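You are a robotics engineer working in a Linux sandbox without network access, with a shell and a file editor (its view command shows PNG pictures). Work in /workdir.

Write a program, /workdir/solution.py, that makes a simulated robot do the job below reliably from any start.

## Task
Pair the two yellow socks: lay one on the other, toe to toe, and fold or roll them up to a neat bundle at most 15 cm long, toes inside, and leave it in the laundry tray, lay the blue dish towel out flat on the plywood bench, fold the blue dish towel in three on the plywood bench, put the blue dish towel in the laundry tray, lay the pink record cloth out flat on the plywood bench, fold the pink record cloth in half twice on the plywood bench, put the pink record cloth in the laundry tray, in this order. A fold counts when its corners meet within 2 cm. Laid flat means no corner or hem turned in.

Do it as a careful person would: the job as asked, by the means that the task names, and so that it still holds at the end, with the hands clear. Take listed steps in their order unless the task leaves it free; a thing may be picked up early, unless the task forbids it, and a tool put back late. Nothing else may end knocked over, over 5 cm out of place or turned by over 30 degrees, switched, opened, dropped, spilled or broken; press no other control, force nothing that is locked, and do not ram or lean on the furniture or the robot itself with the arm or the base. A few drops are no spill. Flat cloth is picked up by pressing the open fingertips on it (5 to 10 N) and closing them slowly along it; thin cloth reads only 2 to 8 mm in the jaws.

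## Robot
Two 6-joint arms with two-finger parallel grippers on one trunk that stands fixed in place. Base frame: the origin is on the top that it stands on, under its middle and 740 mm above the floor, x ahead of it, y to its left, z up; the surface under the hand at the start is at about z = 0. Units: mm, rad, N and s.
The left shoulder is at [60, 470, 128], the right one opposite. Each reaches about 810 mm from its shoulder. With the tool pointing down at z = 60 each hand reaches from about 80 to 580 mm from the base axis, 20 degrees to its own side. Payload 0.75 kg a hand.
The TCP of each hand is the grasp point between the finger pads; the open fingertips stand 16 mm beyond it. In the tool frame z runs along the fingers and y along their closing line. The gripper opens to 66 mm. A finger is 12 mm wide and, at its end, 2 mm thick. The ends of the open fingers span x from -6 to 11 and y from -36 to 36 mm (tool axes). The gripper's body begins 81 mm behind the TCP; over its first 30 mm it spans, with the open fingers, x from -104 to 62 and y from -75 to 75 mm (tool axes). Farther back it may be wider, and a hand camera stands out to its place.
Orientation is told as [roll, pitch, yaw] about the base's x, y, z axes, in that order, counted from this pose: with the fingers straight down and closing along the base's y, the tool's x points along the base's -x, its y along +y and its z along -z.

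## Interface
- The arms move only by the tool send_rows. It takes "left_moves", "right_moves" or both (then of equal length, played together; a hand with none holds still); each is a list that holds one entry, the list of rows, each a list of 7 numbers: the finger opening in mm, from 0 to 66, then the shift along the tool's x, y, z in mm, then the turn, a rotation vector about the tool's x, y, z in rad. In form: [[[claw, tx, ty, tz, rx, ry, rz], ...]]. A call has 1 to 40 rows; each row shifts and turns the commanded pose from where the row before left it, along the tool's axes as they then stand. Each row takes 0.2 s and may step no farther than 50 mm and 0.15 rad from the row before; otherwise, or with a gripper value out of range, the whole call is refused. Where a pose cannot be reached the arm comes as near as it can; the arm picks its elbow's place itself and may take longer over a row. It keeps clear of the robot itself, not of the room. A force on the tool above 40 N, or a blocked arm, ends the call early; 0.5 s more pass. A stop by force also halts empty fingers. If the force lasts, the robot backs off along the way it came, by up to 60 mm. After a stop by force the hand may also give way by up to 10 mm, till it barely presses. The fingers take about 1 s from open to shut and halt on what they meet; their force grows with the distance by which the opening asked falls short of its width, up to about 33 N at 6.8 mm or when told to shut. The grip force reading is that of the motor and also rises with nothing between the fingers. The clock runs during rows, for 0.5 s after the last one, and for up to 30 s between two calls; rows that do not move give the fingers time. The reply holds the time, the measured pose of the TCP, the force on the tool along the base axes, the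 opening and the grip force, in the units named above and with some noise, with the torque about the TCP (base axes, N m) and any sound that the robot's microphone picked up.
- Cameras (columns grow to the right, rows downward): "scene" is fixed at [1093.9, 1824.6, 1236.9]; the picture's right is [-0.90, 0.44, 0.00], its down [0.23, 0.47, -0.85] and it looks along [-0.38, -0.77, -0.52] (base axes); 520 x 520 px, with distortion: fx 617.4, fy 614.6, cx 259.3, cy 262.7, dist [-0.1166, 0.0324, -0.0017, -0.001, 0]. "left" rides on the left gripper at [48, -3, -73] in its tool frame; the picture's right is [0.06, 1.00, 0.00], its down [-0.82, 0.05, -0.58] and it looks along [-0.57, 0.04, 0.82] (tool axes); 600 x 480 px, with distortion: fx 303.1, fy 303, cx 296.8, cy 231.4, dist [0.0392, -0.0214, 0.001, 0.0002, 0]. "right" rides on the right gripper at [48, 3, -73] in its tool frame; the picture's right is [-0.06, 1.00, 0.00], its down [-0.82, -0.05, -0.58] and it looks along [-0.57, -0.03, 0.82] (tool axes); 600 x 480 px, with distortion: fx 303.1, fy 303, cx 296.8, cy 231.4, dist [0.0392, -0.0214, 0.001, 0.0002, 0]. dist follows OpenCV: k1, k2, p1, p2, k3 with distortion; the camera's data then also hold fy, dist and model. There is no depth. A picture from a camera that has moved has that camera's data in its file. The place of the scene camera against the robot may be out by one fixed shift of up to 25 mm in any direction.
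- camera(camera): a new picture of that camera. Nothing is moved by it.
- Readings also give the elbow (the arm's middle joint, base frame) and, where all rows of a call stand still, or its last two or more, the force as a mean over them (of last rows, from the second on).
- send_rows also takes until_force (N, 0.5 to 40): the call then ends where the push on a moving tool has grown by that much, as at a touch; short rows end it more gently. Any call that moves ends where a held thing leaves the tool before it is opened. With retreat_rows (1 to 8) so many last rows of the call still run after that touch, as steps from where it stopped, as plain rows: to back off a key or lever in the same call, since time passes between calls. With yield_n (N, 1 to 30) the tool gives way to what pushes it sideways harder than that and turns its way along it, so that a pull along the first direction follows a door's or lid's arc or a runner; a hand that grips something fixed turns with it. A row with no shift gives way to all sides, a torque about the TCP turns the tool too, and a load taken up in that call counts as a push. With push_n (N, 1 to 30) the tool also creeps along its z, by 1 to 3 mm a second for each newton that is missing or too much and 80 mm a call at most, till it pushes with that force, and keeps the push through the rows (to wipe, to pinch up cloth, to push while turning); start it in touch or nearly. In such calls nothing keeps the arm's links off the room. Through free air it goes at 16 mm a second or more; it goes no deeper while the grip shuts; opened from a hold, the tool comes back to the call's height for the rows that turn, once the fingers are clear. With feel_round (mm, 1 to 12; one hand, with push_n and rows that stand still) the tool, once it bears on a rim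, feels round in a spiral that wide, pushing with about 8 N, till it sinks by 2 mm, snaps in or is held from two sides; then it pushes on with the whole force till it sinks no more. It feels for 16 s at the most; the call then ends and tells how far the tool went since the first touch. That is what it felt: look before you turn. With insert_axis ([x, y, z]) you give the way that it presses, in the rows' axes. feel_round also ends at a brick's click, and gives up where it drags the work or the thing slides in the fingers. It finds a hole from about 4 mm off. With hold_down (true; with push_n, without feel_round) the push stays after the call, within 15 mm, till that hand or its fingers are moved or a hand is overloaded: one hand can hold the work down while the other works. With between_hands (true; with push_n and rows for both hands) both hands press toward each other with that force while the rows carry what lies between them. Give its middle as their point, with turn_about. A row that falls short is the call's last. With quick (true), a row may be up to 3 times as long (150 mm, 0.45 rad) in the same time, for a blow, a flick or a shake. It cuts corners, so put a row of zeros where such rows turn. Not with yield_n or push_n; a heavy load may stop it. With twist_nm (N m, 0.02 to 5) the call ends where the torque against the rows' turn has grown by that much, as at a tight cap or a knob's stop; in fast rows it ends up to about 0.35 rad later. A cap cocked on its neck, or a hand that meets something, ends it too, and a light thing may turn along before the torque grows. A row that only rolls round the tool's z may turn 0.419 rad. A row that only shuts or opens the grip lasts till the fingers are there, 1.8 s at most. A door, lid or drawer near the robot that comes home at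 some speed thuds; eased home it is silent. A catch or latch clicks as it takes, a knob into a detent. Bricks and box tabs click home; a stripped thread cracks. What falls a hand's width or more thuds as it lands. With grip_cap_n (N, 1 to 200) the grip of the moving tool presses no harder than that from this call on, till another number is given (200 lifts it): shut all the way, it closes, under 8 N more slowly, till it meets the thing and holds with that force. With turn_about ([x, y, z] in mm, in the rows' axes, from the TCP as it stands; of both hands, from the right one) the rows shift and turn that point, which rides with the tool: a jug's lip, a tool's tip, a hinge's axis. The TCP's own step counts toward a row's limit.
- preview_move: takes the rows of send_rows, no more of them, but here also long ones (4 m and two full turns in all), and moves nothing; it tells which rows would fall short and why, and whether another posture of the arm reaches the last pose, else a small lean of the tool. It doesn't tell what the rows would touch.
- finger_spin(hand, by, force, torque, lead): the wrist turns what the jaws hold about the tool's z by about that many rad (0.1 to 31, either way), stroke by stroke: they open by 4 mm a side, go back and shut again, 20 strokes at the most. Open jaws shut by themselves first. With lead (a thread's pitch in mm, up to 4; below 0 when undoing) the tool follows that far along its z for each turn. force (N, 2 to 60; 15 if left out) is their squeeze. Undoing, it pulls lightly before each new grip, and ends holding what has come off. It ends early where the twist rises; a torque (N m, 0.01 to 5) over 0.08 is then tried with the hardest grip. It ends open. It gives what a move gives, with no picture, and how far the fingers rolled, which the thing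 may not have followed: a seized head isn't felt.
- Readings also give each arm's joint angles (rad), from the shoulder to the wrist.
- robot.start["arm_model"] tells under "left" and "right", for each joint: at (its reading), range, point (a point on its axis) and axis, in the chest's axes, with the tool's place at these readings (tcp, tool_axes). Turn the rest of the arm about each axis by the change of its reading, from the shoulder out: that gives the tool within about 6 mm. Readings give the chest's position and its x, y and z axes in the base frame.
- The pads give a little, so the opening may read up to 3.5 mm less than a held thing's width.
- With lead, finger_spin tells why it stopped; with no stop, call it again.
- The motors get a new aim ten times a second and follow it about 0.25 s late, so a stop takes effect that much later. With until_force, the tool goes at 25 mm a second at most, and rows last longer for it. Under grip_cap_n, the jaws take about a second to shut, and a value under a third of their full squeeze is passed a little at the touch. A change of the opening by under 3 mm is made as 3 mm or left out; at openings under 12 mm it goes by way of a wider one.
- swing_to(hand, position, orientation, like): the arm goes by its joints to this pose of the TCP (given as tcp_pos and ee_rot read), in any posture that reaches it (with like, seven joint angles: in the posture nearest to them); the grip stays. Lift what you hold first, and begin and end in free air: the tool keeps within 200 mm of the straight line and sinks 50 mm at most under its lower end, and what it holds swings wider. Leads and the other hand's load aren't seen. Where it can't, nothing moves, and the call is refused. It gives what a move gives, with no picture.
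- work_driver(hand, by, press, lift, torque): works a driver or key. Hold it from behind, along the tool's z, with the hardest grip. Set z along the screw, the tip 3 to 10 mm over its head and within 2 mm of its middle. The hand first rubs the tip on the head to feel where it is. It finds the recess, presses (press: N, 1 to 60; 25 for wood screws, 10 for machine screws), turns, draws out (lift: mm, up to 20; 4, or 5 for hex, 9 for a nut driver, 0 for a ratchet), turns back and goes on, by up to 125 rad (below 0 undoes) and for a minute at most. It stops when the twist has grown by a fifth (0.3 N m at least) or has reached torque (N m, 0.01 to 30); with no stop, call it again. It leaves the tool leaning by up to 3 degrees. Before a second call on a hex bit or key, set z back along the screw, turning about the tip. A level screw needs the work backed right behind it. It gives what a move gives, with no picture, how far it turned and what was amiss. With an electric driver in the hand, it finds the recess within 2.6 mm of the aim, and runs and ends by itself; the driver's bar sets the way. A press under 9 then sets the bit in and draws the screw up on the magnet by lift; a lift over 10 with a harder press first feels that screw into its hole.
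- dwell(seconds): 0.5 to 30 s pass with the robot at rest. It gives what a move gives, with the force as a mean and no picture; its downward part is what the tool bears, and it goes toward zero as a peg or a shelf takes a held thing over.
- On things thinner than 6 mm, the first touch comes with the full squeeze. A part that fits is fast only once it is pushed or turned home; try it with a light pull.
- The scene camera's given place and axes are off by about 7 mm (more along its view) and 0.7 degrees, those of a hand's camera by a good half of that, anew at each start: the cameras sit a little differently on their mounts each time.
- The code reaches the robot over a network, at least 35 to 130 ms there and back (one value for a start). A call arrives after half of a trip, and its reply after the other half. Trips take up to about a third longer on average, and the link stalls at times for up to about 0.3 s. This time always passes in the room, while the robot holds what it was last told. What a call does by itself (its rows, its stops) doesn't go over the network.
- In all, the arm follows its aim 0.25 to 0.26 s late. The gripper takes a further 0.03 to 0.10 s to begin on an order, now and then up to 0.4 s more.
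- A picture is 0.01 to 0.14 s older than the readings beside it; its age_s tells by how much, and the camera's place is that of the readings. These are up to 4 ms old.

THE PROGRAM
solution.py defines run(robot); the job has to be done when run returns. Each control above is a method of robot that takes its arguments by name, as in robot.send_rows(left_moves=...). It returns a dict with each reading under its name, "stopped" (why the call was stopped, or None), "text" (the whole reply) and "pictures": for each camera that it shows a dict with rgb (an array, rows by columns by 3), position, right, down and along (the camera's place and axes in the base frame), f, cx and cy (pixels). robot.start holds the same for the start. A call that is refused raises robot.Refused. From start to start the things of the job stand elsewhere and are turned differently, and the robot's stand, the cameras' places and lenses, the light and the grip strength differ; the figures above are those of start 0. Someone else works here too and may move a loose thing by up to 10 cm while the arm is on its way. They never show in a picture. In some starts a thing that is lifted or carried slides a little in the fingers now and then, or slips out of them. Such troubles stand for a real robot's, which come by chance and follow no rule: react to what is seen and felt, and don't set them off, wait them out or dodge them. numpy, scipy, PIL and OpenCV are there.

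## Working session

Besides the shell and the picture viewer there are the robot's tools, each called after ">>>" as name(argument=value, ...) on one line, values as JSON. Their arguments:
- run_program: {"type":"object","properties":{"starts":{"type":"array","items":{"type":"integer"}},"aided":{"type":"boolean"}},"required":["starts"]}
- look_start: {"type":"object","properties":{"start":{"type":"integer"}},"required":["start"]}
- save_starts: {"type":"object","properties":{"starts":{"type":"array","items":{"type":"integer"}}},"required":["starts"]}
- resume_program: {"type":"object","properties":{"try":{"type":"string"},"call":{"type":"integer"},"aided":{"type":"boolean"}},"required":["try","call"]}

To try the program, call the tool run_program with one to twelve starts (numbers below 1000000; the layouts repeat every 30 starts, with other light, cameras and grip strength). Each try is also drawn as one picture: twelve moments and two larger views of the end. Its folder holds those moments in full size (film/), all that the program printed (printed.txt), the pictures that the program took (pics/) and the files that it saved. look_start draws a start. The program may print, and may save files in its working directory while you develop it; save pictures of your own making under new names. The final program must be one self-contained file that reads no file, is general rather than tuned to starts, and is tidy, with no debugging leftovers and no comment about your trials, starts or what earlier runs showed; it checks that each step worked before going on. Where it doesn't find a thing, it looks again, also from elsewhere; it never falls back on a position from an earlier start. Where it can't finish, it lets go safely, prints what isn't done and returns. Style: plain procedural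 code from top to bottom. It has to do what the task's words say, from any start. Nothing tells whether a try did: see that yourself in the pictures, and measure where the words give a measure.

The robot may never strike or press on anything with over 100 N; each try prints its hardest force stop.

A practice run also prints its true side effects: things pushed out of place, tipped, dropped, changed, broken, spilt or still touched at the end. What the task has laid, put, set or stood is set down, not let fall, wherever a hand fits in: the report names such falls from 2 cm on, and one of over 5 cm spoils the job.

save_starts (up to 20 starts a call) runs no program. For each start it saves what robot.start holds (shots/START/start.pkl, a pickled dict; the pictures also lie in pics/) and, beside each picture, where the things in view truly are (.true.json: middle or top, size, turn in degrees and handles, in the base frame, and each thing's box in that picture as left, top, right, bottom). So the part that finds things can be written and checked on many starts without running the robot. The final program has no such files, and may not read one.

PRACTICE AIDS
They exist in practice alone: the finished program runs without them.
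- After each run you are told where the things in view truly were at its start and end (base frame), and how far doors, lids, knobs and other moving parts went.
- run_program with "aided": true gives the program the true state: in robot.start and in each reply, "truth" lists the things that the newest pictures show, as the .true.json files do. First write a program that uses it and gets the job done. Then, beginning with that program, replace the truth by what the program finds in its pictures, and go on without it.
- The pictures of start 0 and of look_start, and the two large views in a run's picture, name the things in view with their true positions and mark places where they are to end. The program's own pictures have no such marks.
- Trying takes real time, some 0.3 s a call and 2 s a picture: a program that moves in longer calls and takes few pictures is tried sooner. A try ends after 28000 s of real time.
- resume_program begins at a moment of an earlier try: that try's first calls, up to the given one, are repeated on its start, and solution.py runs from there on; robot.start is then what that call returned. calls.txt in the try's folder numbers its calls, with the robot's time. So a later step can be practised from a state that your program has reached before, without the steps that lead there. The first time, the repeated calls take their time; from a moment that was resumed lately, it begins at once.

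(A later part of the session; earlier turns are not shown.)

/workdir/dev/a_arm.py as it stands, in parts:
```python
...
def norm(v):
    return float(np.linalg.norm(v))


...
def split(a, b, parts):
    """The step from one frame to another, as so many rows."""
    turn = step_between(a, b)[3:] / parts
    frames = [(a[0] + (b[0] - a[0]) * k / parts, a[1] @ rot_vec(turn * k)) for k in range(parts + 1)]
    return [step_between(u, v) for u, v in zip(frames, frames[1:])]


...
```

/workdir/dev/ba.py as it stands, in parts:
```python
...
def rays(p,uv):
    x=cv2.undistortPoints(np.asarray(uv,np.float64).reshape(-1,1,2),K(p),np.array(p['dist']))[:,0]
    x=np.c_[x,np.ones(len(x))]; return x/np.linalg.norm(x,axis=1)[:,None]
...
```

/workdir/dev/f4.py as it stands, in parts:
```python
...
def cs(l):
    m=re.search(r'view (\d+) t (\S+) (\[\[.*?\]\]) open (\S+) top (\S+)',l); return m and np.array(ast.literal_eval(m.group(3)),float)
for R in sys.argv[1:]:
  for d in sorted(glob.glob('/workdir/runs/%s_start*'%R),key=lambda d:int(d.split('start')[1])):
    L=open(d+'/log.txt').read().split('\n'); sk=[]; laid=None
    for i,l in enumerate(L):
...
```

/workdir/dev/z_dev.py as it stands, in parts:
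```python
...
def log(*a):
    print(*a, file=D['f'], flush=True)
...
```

```bash
cd /workdir/dev; cat > fl.py <<'EOF'
"""fl.py RUN...: flat checks against the truth"""
import re,glob,sys,numpy as np,ast
for R in sys.argv[1:]:
  for d in sorted(glob.glob('/workdir/runs/%s_start*'%R),key=lambda d:int(d.split('start')[1])):
    L=[l for l in open(d+'/log.txt') if l.startswith('RES')]; out=[]
    for i,l in enumerate(L):
        w=l.split()
        if w[1]=='flatten': f=l
        if w[1]=='lay': out.append('  '+w[2]+w[3])
        if w[1]=='trail': out.append('  trail')
        if w[1]=='flat?':
            m=re.search(r'view (\d+) t (\S+) (\[\[.*?\]\]) open (\S+) top (\S+)',f); c=np.array(ast.literal_eval(m.group(3))); n=lambda i,j:int(np.linalg.norm((c[i]-c[j])[:2]))
            sz=np.array(ast.literal_eval(l[10:].split(']] ')[0]+']]')).astype(int)
            out.append('\n   v%s t%d seen %s flaw %s true %s open %s z%d %s'%(m.group(1),float(m.group(2)),str(sz.tolist()).replace(' ',''),l.split(']] ')[1].split()[0],[n(0,1),n(2,3),n(1,2),n(3,0)],m.group(4),c[:,2].max(),'OK' if L[i+1].split()[1]=='skew' else ''))
        if w[1]=='size': out.append(' FOLD')
    print(d[-12:],''.join(out))
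EOF
python3 fl.py 041 | cut -c1-190
```

```text
041_start211   trail  away216  away373
   v23 t165 seen [[274,271],[408,394]] flaw 13.1 true [263, 267, 415, 395] open 0.97 z1   away239
   v28 t197 seen [[394,395],[276,273]] flaw 7.7 true [257, 272, 403, 397] open 0.97 z13 OK FOLD  trail  trail  away181  away314  away372
   v54 t395 seen [[271,277],[408,395]] flaw 12.1 true [271, 253, 405, 409] open 0.98 z15   away243
   v59 t428 seen [[409,399],[276,269]] flaw 18.3 true [270, 263, 388, 397] open 0.98 z17 
   v62 t440 seen [[406,401],[276,271]] flaw 9.3 true [269, 270, 390, 403] open 0.98 z17 OK FOLD FOLD
041_start213   trail  toward216  toward219  toward225
   v19 t200 seen [[263,255],[261,260]] flaw 8.3 true [253, 259, 259, 259] open 0.97 z10 OK FOLD  toward226  away223  away183  trail  away227  toward229  away225  away238  trail  away197
   v57 t508 seen [[241,257],[267,238]] flaw 24.7 true [251, 229, 241, 254] open 0.9 z20 
   v60 t544 seen [[261,260],[266,255]] flaw 17.0 true [255, 247, 252, 255] open 0.98 z21   toward226
   v63 t568 seen [[247,259],[251,263]] flaw 10.6 true [256, 251, 241, 264] open 0.95 z10 OK
041_start215   trail  away207  away159  away207  away372
   v29 t222 seen [[270,270],[412,408]] flaw 17.5 true [264, 264, 395, 405] open 0.98 z18 
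   v33 t255 seen [[272,271],[410,380]] flaw 33.9 true [235, 268, 378, 391] open 0.95 z16   toward361
   v37 t285 seen [[265,272],[411,414]] flaw 18.3 true [252, 271, 399, 410] open 1.0 z7   away240
   v41 t318 seen [[404,411],[276,265]] flaw 10.1 true [266, 273, 406, 405] open 0.99 z12 OK FOLD FOLD  trail  trail  trail  away364
   v70 t502 seen [[266,273],[413,407]] flaw 16.0 true [254, 253, 404, 405] open 0.98 z25   toward373
   v74 t531 seen [[264,268],[415,409]] flaw 9.1 true [271, 270, 408, 411] open 1.0 z3   away236
   v78 t572 seen [[410,414],[272,270]] flaw 15.7 true [265, 270, 396, 408] open 0.99 z17 
   v81 t585 seen [[409,412],[272,272]] flaw 14.6 true [266, 270, 401, 408] open 0.99 z16   away241
041_start216   trail  toward212  trail  toward213
   v19 t198 seen [[256,256],[255,260]] flaw 9.3 true [258, 252, 258, 262] open 0.96 z10 OK FOLD  away226  away208  away227  trail  toward215
   v48 t394 seen [[248,264],[238,259]] flaw 17.3 true [256, 246, 258, 256] open 0.95 z1 
   v51 t420 seen [[250,264],[249,256]] flaw 10.1 true [258, 256, 259, 258] open 0.95 z1 OK FOLD FOLD FOLD
041_start218   trail  trail  toward196
   v14 t170 seen [[262,255],[256,258]] flaw 12.1 true [253, 259, 252, 251] open 0.96 z7 
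   v17 t181 seen [[260,257],[255,258]] flaw 6.8 true [255, 259, 257, 251] open 0.96 z6 OK FOLD  toward222  trail  trail  away313  away197  toward224
   v41 t368 seen [[208,241],[258,262]] flaw 43.0 true [255, 234, 157, 231] open 0.83 z24   toward222
   v48 t424 seen [[258,256],[263,259]] flaw 12.9 true [259, 248, 256, 259] open 0.97 z6 OK FOLD  toward227  trail  trail  away194
   v69 t570 seen [[254,258],[258,242]] flaw 15.1 true [247, 236, 252, 252] open 0.93 z3 
   v71 t585 seen [[254,252],[261,237]] flaw 20.2 true [245, 234, 252, 254] open 0.92 z3   away225
041_start220   trail  toward219  toward221  toward223
   v18 t183 seen [[260,259],[255,264]] flaw 6.3 true [256, 259, 260, 264] open 0.99 z11 OK FOLD FOLD FOLD
041_start221   trail  trail  toward220  away218  away215
   v27 t212 seen [[251,240],[243,248]] flaw 19.6 true [249, 236, 217, 229] open 0.86 z13 
   v30 t241 seen [[246,240],[252,247]] flaw 14.3 true [256, 241, 217, 236] open 0.87 z11   away223
   v34 t269 seen [[242,250],[264,254]] flaw 8.8 true [261, 262, 221, 223] open 0.92 z11 OK FOLD  away226  away231  away227
   v49 t373 seen [[240,246],[260,264]] flaw 16.0 true [262, 248, 212, 217] open 0.91 z13 
   v51 t395 seen [[240,228],[254,266]] flaw 22.7 true [263, 255, 198, 229] open 0.89 z12   away224  away226
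   v58 t452 seen [[247,234],[262,264]] flaw 16.6 true [258, 260, 208, 227] open 0.9 z14 
   v61 t468 seen [[246,233],[264,262]] flaw 17.5 true [257, 259, 207, 227] open 0.9 z14   away229
   v65 t497 seen [[255,265],[267,259]] flaw 16.6 true [263, 252, 244, 246] open 0.96 z16 
   v68 t508 seen [[249,272],[266,260]] flaw 19.4 true [263, 252, 250, 247] open 0.96 z15   away231
   v72 t536 seen [[238,252],[262,264]] flaw 13.5 true [263, 258, 222, 224] open 0.92 z14 OK FOLD  away229
041_start223   trail  toward358  toward378
   v23 t169 seen [[274,267],[404,415]] flaw 12.2 true [269, 267, 406, 415] open 0.98 z7   away240
   v28 t199 seen [[395,403],[272,267]] flaw 6.0 true [272, 272, 395, 401] open 0.96 z14 OK FOLD FOLD
041_start224   trail  away226  away232
   v16 t160 seen [[257,263],[262,273]] flaw 12.1 true [253, 258, 248, 250] open 0.97 z11 
   v18 t178 seen [[259,268],[267,268]] flaw 10.2 true [254, 255, 249, 259] open 0.97 z10   away235
   v22 t204 seen [[256,262],[272,265]] flaw 17.7 true [244, 261, 238, 253] open 0.97 z10 
   v25 t215 seen [[254,265],[273,264]] flaw 15.4 true [244, 261, 238, 254] open 0.96 z10   away239
   v29 t241 seen [[234,249],[269,271]] flaw 17.4 true [238, 264, 235, 227] open 0.91 z14 
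   v32 t258 seen [[225,254],[264,277]] flaw 25.8 true [236, 263, 232, 227] open 0.9 z15   away235
   v36 t284 seen [[227,230],[273,269]] flaw 23.6 true [235, 264, 229, 206] open 0.87 z14 
   v39 t315 seen [[226,229],[274,268]] flaw 24.6 true [233, 261, 230, 201] open 0.86 z15   away240
   v43 t339 seen [[253,247],[269,266]] flaw 14.7 true [242, 262, 238, 221] open 0.92 z11 OK FOLD  away234  away234
   v56 t421 seen [[262,252],[272,271]] flaw 17.6 true [242, 260, 238, 228] open 0.95 z9 
   v59 t431 seen [[260,255],[272,271]] flaw 15.1 true [244, 260, 239, 227] open 0.95 z10   away240
   v63 t459 seen [[246,244],[270,269]] flaw 9.7 true [244, 265, 240, 224] open 0.92 z13 OK FOLD  toward185  away224
   v77 t567 seen [[248,267],[267,268]] flaw 16.9 true [248, 260, 232, 255] open 0.96 z11 
   v80 t585 seen [[236,272],[264,271]] flaw 32.4 true [250, 263, 237, 256] open 0.95 z14   away233
041_start226   trail  toward222  toward230
   v15 t166 seen [[260,260],[257,264]] flaw 10.3 true [251, 259, 255, 261] open 0.99 z13 OK FOLD FOLD FOLD
041_start227   trail  trail  away190  away242
   v27 t205 seen [[413,407],[280,275]] flaw 8.5 true [267, 270, 412, 405] open 1.0 z11 OK FOLD FOLD
041_start229   trail  trail  away226  away227  away214  away226
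   v25 t251 seen [[255,256],[256,261]] flaw 10.8 true [257, 261, 252, 252] open 0.97 z14 OK FOLD  away224  away223  trail  toward215
   v47 t414 seen [[240,262],[243,269]] flaw 21.8 true [254, 262, 257, 238] open 0.94 z17 
   v49 t439 seen [[256,262],[259,265]] flaw 15.5 true [255, 263, 254, 262] open 0.99 z16   away226
   v52 t465 seen [[260,258],[263,258]] flaw 5.3 true [263, 263, 257, 258] open 0.98 z7 OK FOLD FOLD
```

```bash
cd /workdir/dev; cat > lw.py <<'EOF'
"""lw.py RUN...: outcome of lays from a nearly flat state"""
import re,glob,sys,numpy as np,ast,collections
res=collections.defaultdict(list)
for R in sys.argv[1:]:
  for d in sorted(glob.glob('/workdir/runs/%s_start*'%R),key=lambda d:int(d.split('start')[1])):
    L=[l for l in open(d+'/log.txt') if l.startswith('RES')]; prev=None; cur=None; sh=0
    for i,l in enumerate(L):
        w=l.split()
        if w[1] in('trail','size'): prev=cur=None
        if w[1]=='lay': cur=(w[2],int(w[3]),sh,prev); prev=w[2]
        if w[1]=='flatten':
            m=re.search(r'view (\d+) t (\S+) (\[\[.*?\]\]) open (\S+) top (\S+) size (.*)',l)
            sh=float(w[4])
            if cur and m:
                c=np.array(ast.literal_eval(m.group(3))); n=lambda i,j:int(np.linalg.norm((c[i]-c[j])[:2]))
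                s=[n(0,1),n(2,3),n(1,2),n(3,0)]; blue=max(s)>300 or cur[1]>300
                if 205<cur[1]<250: res[('blue' if blue else 'pink',cur[0],cur[3],'flat' if cur[2]>0.85 else 'rough')].append('%s:%d'%(m.group(4)[1:] if m.group(4)[0]=='0' else m.group(4),max(f-x for f,x in zip([270,270,402,402] if blue else [259]*4,s))))
            cur=None
for k in sorted(res,key=str): print(k,' '.join(res[k]))
EOF
python3 lw.py 036 037 038 039 040 041
```

```text
('blue', 'away', 'away', 'flat') .96:33 .98:44 .98:0 .87:101 .99:8 .97:13 .98:14
('blue', 'away', 'away', 'rough') .96:16 .85:62 1.0:3
('blue', 'away', 'toward', 'flat') .94:42 .99:4 .99:6 .96:7
('blue', 'away', 'toward', 'rough') .98:8
('blue', 'away', None, 'rough') .74:148 .74:72
('pink', 'away', 'away', 'flat') .99:13 .98:8 .67:131 .9:51 .92:17 .86:57 .96:22 .97:14 .92:38 .69:119 .96:15 .92:37 .97:21 .91:32 .87:53 .92:38 .92:35
('pink', 'away', 'away', 'rough') .82:36 .97:19 .41:70 .44:153 .71:94 .51:105 .98:8 .45:52 .85:52 .96:36 .98:7 .9:26 .94:23 1.0:6 .86:53 .75:98 .98:21 .35:130 .43:141 .41:192 .5:118 .86:42 .75:87 .91:47 .9:51 .97:11 .95:31 .57:237 .77:130 .97:7 .53:228
('pink', 'away', 'toward', 'flat') .97:9 .78:90 .83:42 .98:2
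('pink', 'away', 'toward', 'rough') .55:206 .63:168 .71:184 .52:238 .5:239 .63:185 .97:11 .55:238 .67:194 .53:174 .96:27
('pink', 'away', None, 'rough') .87:29 .53:240 .95:26 .8:79 .55:256 .71:187 .64:184 .54:208 .65:140 .65:161 .75:99 .59:202 .52:236 .43:230
('pink', 'toward', 'away', 'flat') .95:18
('pink', 'toward', 'away', 'rough') .98:19 .88:25 .45:221 .46:237 .62:213 .83:102
('pink', 'toward', 'toward', 'flat') .97:18 .99:20 .99:5
('pink', 'toward', 'toward', 'rough') .44:148 .75:96 .43:192 .94:17 .38:250 .89:36 .87:33 .97:12 .34:233 .73:62 .97:11 1.0:2 .62:217 .97:6 .97:11 .78:133 .99:3 .99:8
('pink', 'toward', None, 'rough') .47:199 .51:246 .71:145 .53:178 .62:165 .49:214 .5:239 .53:237 .47:225 .66:192 .68:203 .46:193 .79:95 .82:75 .85:105 .88:68 .46:210 .48:231 .36:237 .96:7 .95:13 .36:256 .42:222 .56:211 .53:189 .75:151 .94:21
```

```bash
cd /workdir/dev; for s in 213 216 218 221 229; do echo == $s; awk '/RES size/{f=1} f' ../runs/041_start$s/log.txt | grep -E "RES (size|flatten|hold|lay|trail|doubled)" | head -12 | sed -e 's/array//g; s/np.float64//g; s/  */ /g; s/sides.*off/ /; s/size \[[0-9. ,]*\]$//' | cut -c1-200; done
```

```text
== 213
RES size [130.69 275.19] fill 0.97   [[6, 0], [4, -15], [15, 4], [0, 17]] view 22 t 227.0 [[324, 100, 10], [322, 85, 8], [340, -175, 1], [325, -162, 8]] open 0.5 top 17.0 size None
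RES flatten 0 share 0.52 view 24 t 231.1 [[324, 100, 10], [322, 85, 8], [340, -175, 1], [325, -162, 8]] open 0.5 top 17.0 size None
RES doubled True
RES hold 3.9 ({'left': (([383.16, 82.22]), ([-1. , -0.01])), 'right': (([ 383.71, -143.09]), ([-1. , -0.01]))}, -0.0024305960837440743)
RES lay toward 226 259.0 [([ 0.6 , -0.18]), ([0.6 , 0.18])]
RES flatten 1 share 0.49 view 28 t 257.5 [[253, 142, 1], [281, 147, 2], [323, -106, 12], [240, -112, 1]] open 0.48 top 30.0 size None
RES doubled True
RES hold 5.6 ({'left': (([244.59, 121.47]), ([ 1. , -0.08])), 'right': (([229.6 , -96.93]), ([ 1. , -0.08]))}, 0.06851311241323366)
RES lay away 223 259.0 [([-0.6 , -0.18]), ([-0.6 , 0.18])]
RES flatten 2 share 0.55 view 31 t 282.0 [[300, 149, 12], [310, 130, 1], [355, -130, 1], [312, -109, 8]] open 0.55 top 15.0 size None
RES doubled True
RES hold 7.0 ({'left': (([346.8 , 97.48]), ([ 0.7 , -0.72])), 'right': (([375.04, -84.74]), ([1. , 0.06]))}, -0.1537558645862278)
== 216
RES size [130.6 267.7] fill 0.97   [[15, 3], [10, -10], [10, -1], [7, 12]] view 28 t 247.3 [[335, 111, 1], [330, 98, 11], [330, -162, 9], [327, -149, 1]] open 0.51 top 14.0 size None
RES flatten 0 share 0.51 view 29 t 249.2 [[335, 111, 1], [330, 98, 11], [330, -162, 9], [327, -149, 1]] open 0.51 top 14.0 size None
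RES doubled True
RES hold 2.8 ({'left': (([389.24, 85.08]), ([ 1. , -0.04])), 'right': (([ 382.49, -139.42]), ([ 1. , -0.04]))}, 0.03005104854921825)
RES lay away 226 259.0 [([-0.6 , -0.18]), ([-0.6 , 0.18])]
RES flatten 1 share 0.54 view 33 t 277.1 [[471, 150, 1], [428, 121, 11], [438, -116, 22], [265, -4, 1]] open 0.54 top 26.0 size None
RES doubled True
RES hold 1.0 ({'left': (([476.71, 83.04]), ([ 0.59, -0.81])), 'right': (([311.58, -38.61]), ([ 0.59, -0.81]))}, 0.9358672533320318)
RES lay away 208 259.0 [([-0.6 , -0.22]), ([-0.6 , 0.22])]
RES flatten 2 share 0.38 view 36 t 307.0 [[477, 161, 30], [506, 100, 1], [339, -68, 1], [430, -89, 4]] open 0.41 top 42.0 size None
RES doubled True
RES hold 5.9 ({'left': (([502.41, 94.68]), ([ 0.76, -0.65])), 'right': (([361.74, -78.99]), ([ 0.76, -0.65]))}, 0.6807853259817174)
== 218
RES size [138. 270.] fill 0.95   [[2, -6], [6, 11], [32, -1], [32, -14]] view 20 t 204.7 [[326, 99, 3], [322, -156, 4], [348, -168, 2], [356, 91, 1]] open 0.53 top 16.0 size None
RES flatten 0 share 0.53 view 22 t 208.5 [[326, 99, 3], [322, -156, 4], [348, -168, 2], [356, 91, 1]] open 0.53 top 16.0 size None
RES doubled True
RES hold 3.9 ({'left': (([385.19, 79.6 ]), ([-1., 0.])), 'right': (([ 382.99, -138.05]), ([-1., 0.]))}, 0.010100615621146947)
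RES lay toward 222 259.0 [([ 0.6 , -0.18]), ([0.6 , 0.18])]
RES flatten 1 share 0.36 view 26 t 235.2 [[256, 144, 1], [271, -111, 6], [274, -88, 1], [253, 143, 3]] open 0.36 top 28.0 size None
RES doubled True
RES trail right (([236.34, 117.37]), ([ 0.6, -0.8])) [ 442.77 -197.03]
RES flatten 2 share 0.38 view 29 t 260.3 [[383, -208, 1], [356, -19, 4], [278, -37, 1], [414, -216, 4]] open 0.38 top 30.0 size None
RES doubled False
RES trail right (([321.8 , -32.25]), ([1. , 0.02])) [ 442.77 -197.03]
RES flatten 3 share 0.42 view 32 t 286.6 [[312, 103, 11], [348, -96, 1], [434, -203, 1], [421, -68, 1]] open 0.43 top 37.0 size None
== 221
RES size [142.78 275.39] fill 0.95   [[-22, 2], [-35, -11], [-13, -3], [-2, 11]] view 37 t 293.8 [[425, -164, 3], [425, 100, 12], [447, 108, 16], [445, -155, 15]] open 0.54 top 16.0 size None
RES flatten 0 share 0.56 view 38 t 295.5 [[425, -164, 3], [425, 100, 12], [447, 108, 16], [445, -155, 15]] open 0.54 top 16.0 size None
RES doubled True
RES hold 2.7 ({'left': (([383.16, 83.62]), ([ 1. , -0.04])), 'right': (([ 373.35, -141.93]), ([ 1. , -0.04]))}, 0.0434660505619604)
RES lay away 226 259.0 [([-0.6 , -0.18]), ([-0.6 , 0.18])]
RES flatten 1 share 0.66 view 41 t 320.6 [[491, -63, 1], [405, 131, 1], [286, 146, 6], [302, -117, 1]] open 0.65 top 29.0 size None
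RES doubled False
RES hold 0.2 ({'left': (([308.6 , 129.24]), ([1. , 0.04])), 'right': (([ 318.62, -101.82]), ([1. , 0.04]))}, -0.0433567829360193)
RES lay away 231 259.0 [([-0.6 , -0.18]), ([-0.6 , 0.18])]
RES flatten 2 share 0.78 view 45 t 347.5 [[244, -97, 4], [268, 162, 1], [440, 145, 17], [445, -93, 3]] open 0.75 top 19.0 size None
RES doubled False
RES hold 0.3 ({'left': (([301.42, 141.36]), ([ 1. , -0.1])), 'right': (([278.02, -84.6 ]), ([ 1. , -0.1]))}, 0.10321506038898143)
== 229
RES size [133.62 276.88] fill 0.95   [[-12, 2], [1, -20], [5, -4], [2, 10]] view 31 t 294.4 [[421, -179, 1], [441, 81, 13], [445, 97, 1], [435, -171, 1]] open 0.52 top 13.0 size None
RES flatten 0 share 0.52 view 33 t 298.6 [[421, -179, 1], [441, 81, 13], [445, 97, 1], [435, -171, 1]] open 0.52 top 13.0 size None
RES doubled True
RES hold 2.6 ({'left': (([372.14, 74.63]), ([ 1. , -0.03])), 'right': (([ 365.95, -146.44]), ([ 1. , -0.03]))}, 0.02795817602989059)
RES lay away 224 259.0 [([-0.6 , -0.18]), ([-0.6 , 0.18])]
RES flatten 1 share 0.44 view 36 t 325.0 [[446, -118, 7], [463, 142, 1], [457, 171, 1], [343, -59, 14]] open 0.43 top 29.0 size None
RES doubled True
RES hold 3.3 ({'left': (([497.5 , 129.79]), ([ 0.9 , -0.44])), 'right': (([402.68, -67.53]), ([ 0.9 , -0.44]))}, 0.44795088509699)
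RES lay away 223 259.0 [([-0.6 , -0.18]), ([-0.6 , 0.18])]
RES flatten 2 share 0.53 view 39 t 349.5 [[313, -100, 9], [347, 151, 1], [374, 135, 3], [427, -119, 1]] open 0.53 top 30.0 size None
RES doubled True
RES hold 7.0 None
```

```bash
cd /workdir/dev; for R in 038 039 040 041; do for d in ../runs/${R}_start*; do awk -v d=${d##*/} '/RES doubled True/{f=1;next} /RES doubled False/{f=0} f&&/RES pinch 46/{p=$0; gsub(/err=\[[^]]*\]/,"",p); gsub(/lean=\[[^]]*\]/,"",p); gsub(/roll=[-0-9.]*/,"",p); q=q " " substr(p,14)} /RES flatten/{ if(q!="") print d, prev, q, "=>", $5; q=""; prev=$5}' $d/log.txt; done; done | sed -e "s/'left'://g; s/'right'://g; s/[{}',]//g; s/  */ /g; s/0.0 z=/z/g; s/ -> /:/g" | cut -c1-220
```

```text
039_start183 0.50 0 7 z3 F=14.8:0.0/22.4 z=4 F=13.6:1.7/32.1 0 10 z2 F=21.0:2.6/2.9 => 0.65
039_start188 0.40 0 7 z2 F=12.1:1.8/30.2 z=1 F=11.6:2.3/33.5 => 0.34
039_start188 0.48 0 7 z1 F=14.0:1.8/33.5 z=-1 F=9.9:1.6/20.0 => 0.74
039_start190 0.47 0 7 z4 F=7.0:1.8/28.1 z=3 F=9.7:1.4/22.1 => 0.87
039_start196 0.47 0 7 z9 F=11.0:2.0/2z1 F=7.1:2.0/6.6 => 0.81
039_start202 0.50 0 7 z3 F=12.8:0.0/17.2 z=2 F=13.6:2.7/20.0 0 10 z2 F=13.1:0.0/8.4 0 10 z5 F=12.6:0.0/16.3 => 0.46
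039_start202 0.46 0 7 z4 F=10.6:1.7/21.5 z=2 F=8.3:2.7/22.1 => 0.34
041_start211 0.56 0 7 z-0 F=10.8:2.3/21.2 z=4 F=9.3:2.5/13.2 => 0.80
041_start213 0.48 0 7 z0 F=14.0:1.6/30.9 z=5 F=15.2:0.0/22.6 0 10 z4 F=16.3:1.8/31.0 => 0.63
041_start213 0.52 0 7 z-1 F=11.4:3.5/31.2 z=4 F=11.5:2.1/25.9 => 0.49
041_start213 0.49 0 7 z1 F=14.0:1.4/31.0 z=5 F=10.7:1.8/28.1 => 0.55
041_start213 0.55 0 7 z-1 F=11.5:2.3/28.7 z=5 F=11.8:2.5/23.1 => 0.37
041_start216 0.51 0 7 z6 F=10.9:2.3/33.1 z=4 F=7.5:1.6/33.0 => 0.54
041_start216 0.54 0 7 z7 F=7.3:3.0/33.1 z=3 F=11.2:1.6/33.3 => 0.38
041_start216 0.38 0 7 z8 F=13.0:2.1/27.0 z=3 F=9.5:1.6/32.9 => 0.48
041_start218 0.53 0 7 z2 F=11.7:3.3/31.4 z=3 F=12.3:1.9/33.1 => 0.36
041_start218 0.50 0 7 z2 F=9.9:1.9/32.7 z=4 F=7.6:1.9/32.1 => 0.81
041_start218 0.51 0 7 z2 F=10.4:3.0/32.5 z=3 F=10.0:1.9/33.4 => 0.42
041_start220 0.57 0 7 z4 F=15.7:2.1/33.0 z=2 F=15.9:0.0/25.6 0 10 z1 F=14.8:1.6/33.4 => 0.80
041_start221 0.54 0 7 z2 F=9.1:3.9/32.5 z=-0 F=19.4:3.1/31.9 => 0.55
041_start221 0.55 0 7 z-2 F=8.0:2.0/32.3 z=-2 F=13.0:1.9/31.8 => 0.89
041_start221 0.56 0 7 z1 F=9.1:2.0/23.3 z=-1 F=10.9:1.7/31.9 => 0.66
041_start221 0.53 0 7 z1 F=10.8:1.9/32.0 z=-1 F=11.7:2.0/29.2 => 0.66
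041_start224 0.54 0 7 z9 F=7.6:2.3/3.8 z=2 F=14.1:2.1/16.2 => 0.62
041_start224 0.55 0 7 z8 F=9.7:2.1/27.4 z=3 F=13.3:0.0/22.1 0 10 z3 F=12.9:1.8/27.5 => 0.75
041_start229 0.58 0 7 z1 F=8.1:2.0/33.1 z=4 F=11.2:2.0/23.7 => 0.53
041_start229 0.53 0 7 z1 F=14.5:1.7/30.7 z=3 F=8.1:2.4/33.0 => 0.57
041_start229 0.57 0 7 z1 F=10.7:1.4/33.3 z=3 F=10.5:1.7/33.2 => 0.78
041_start229 0.52 0 7 z1 F=7.6:3.1/32.3 z=4 F=10.9:2.0/24.7 => 0.44
041_start229 0.44 0 7 z0 F=9.7:2.0/33.7 z=3 F=9.7:2.0/8.7 => 0.53
```

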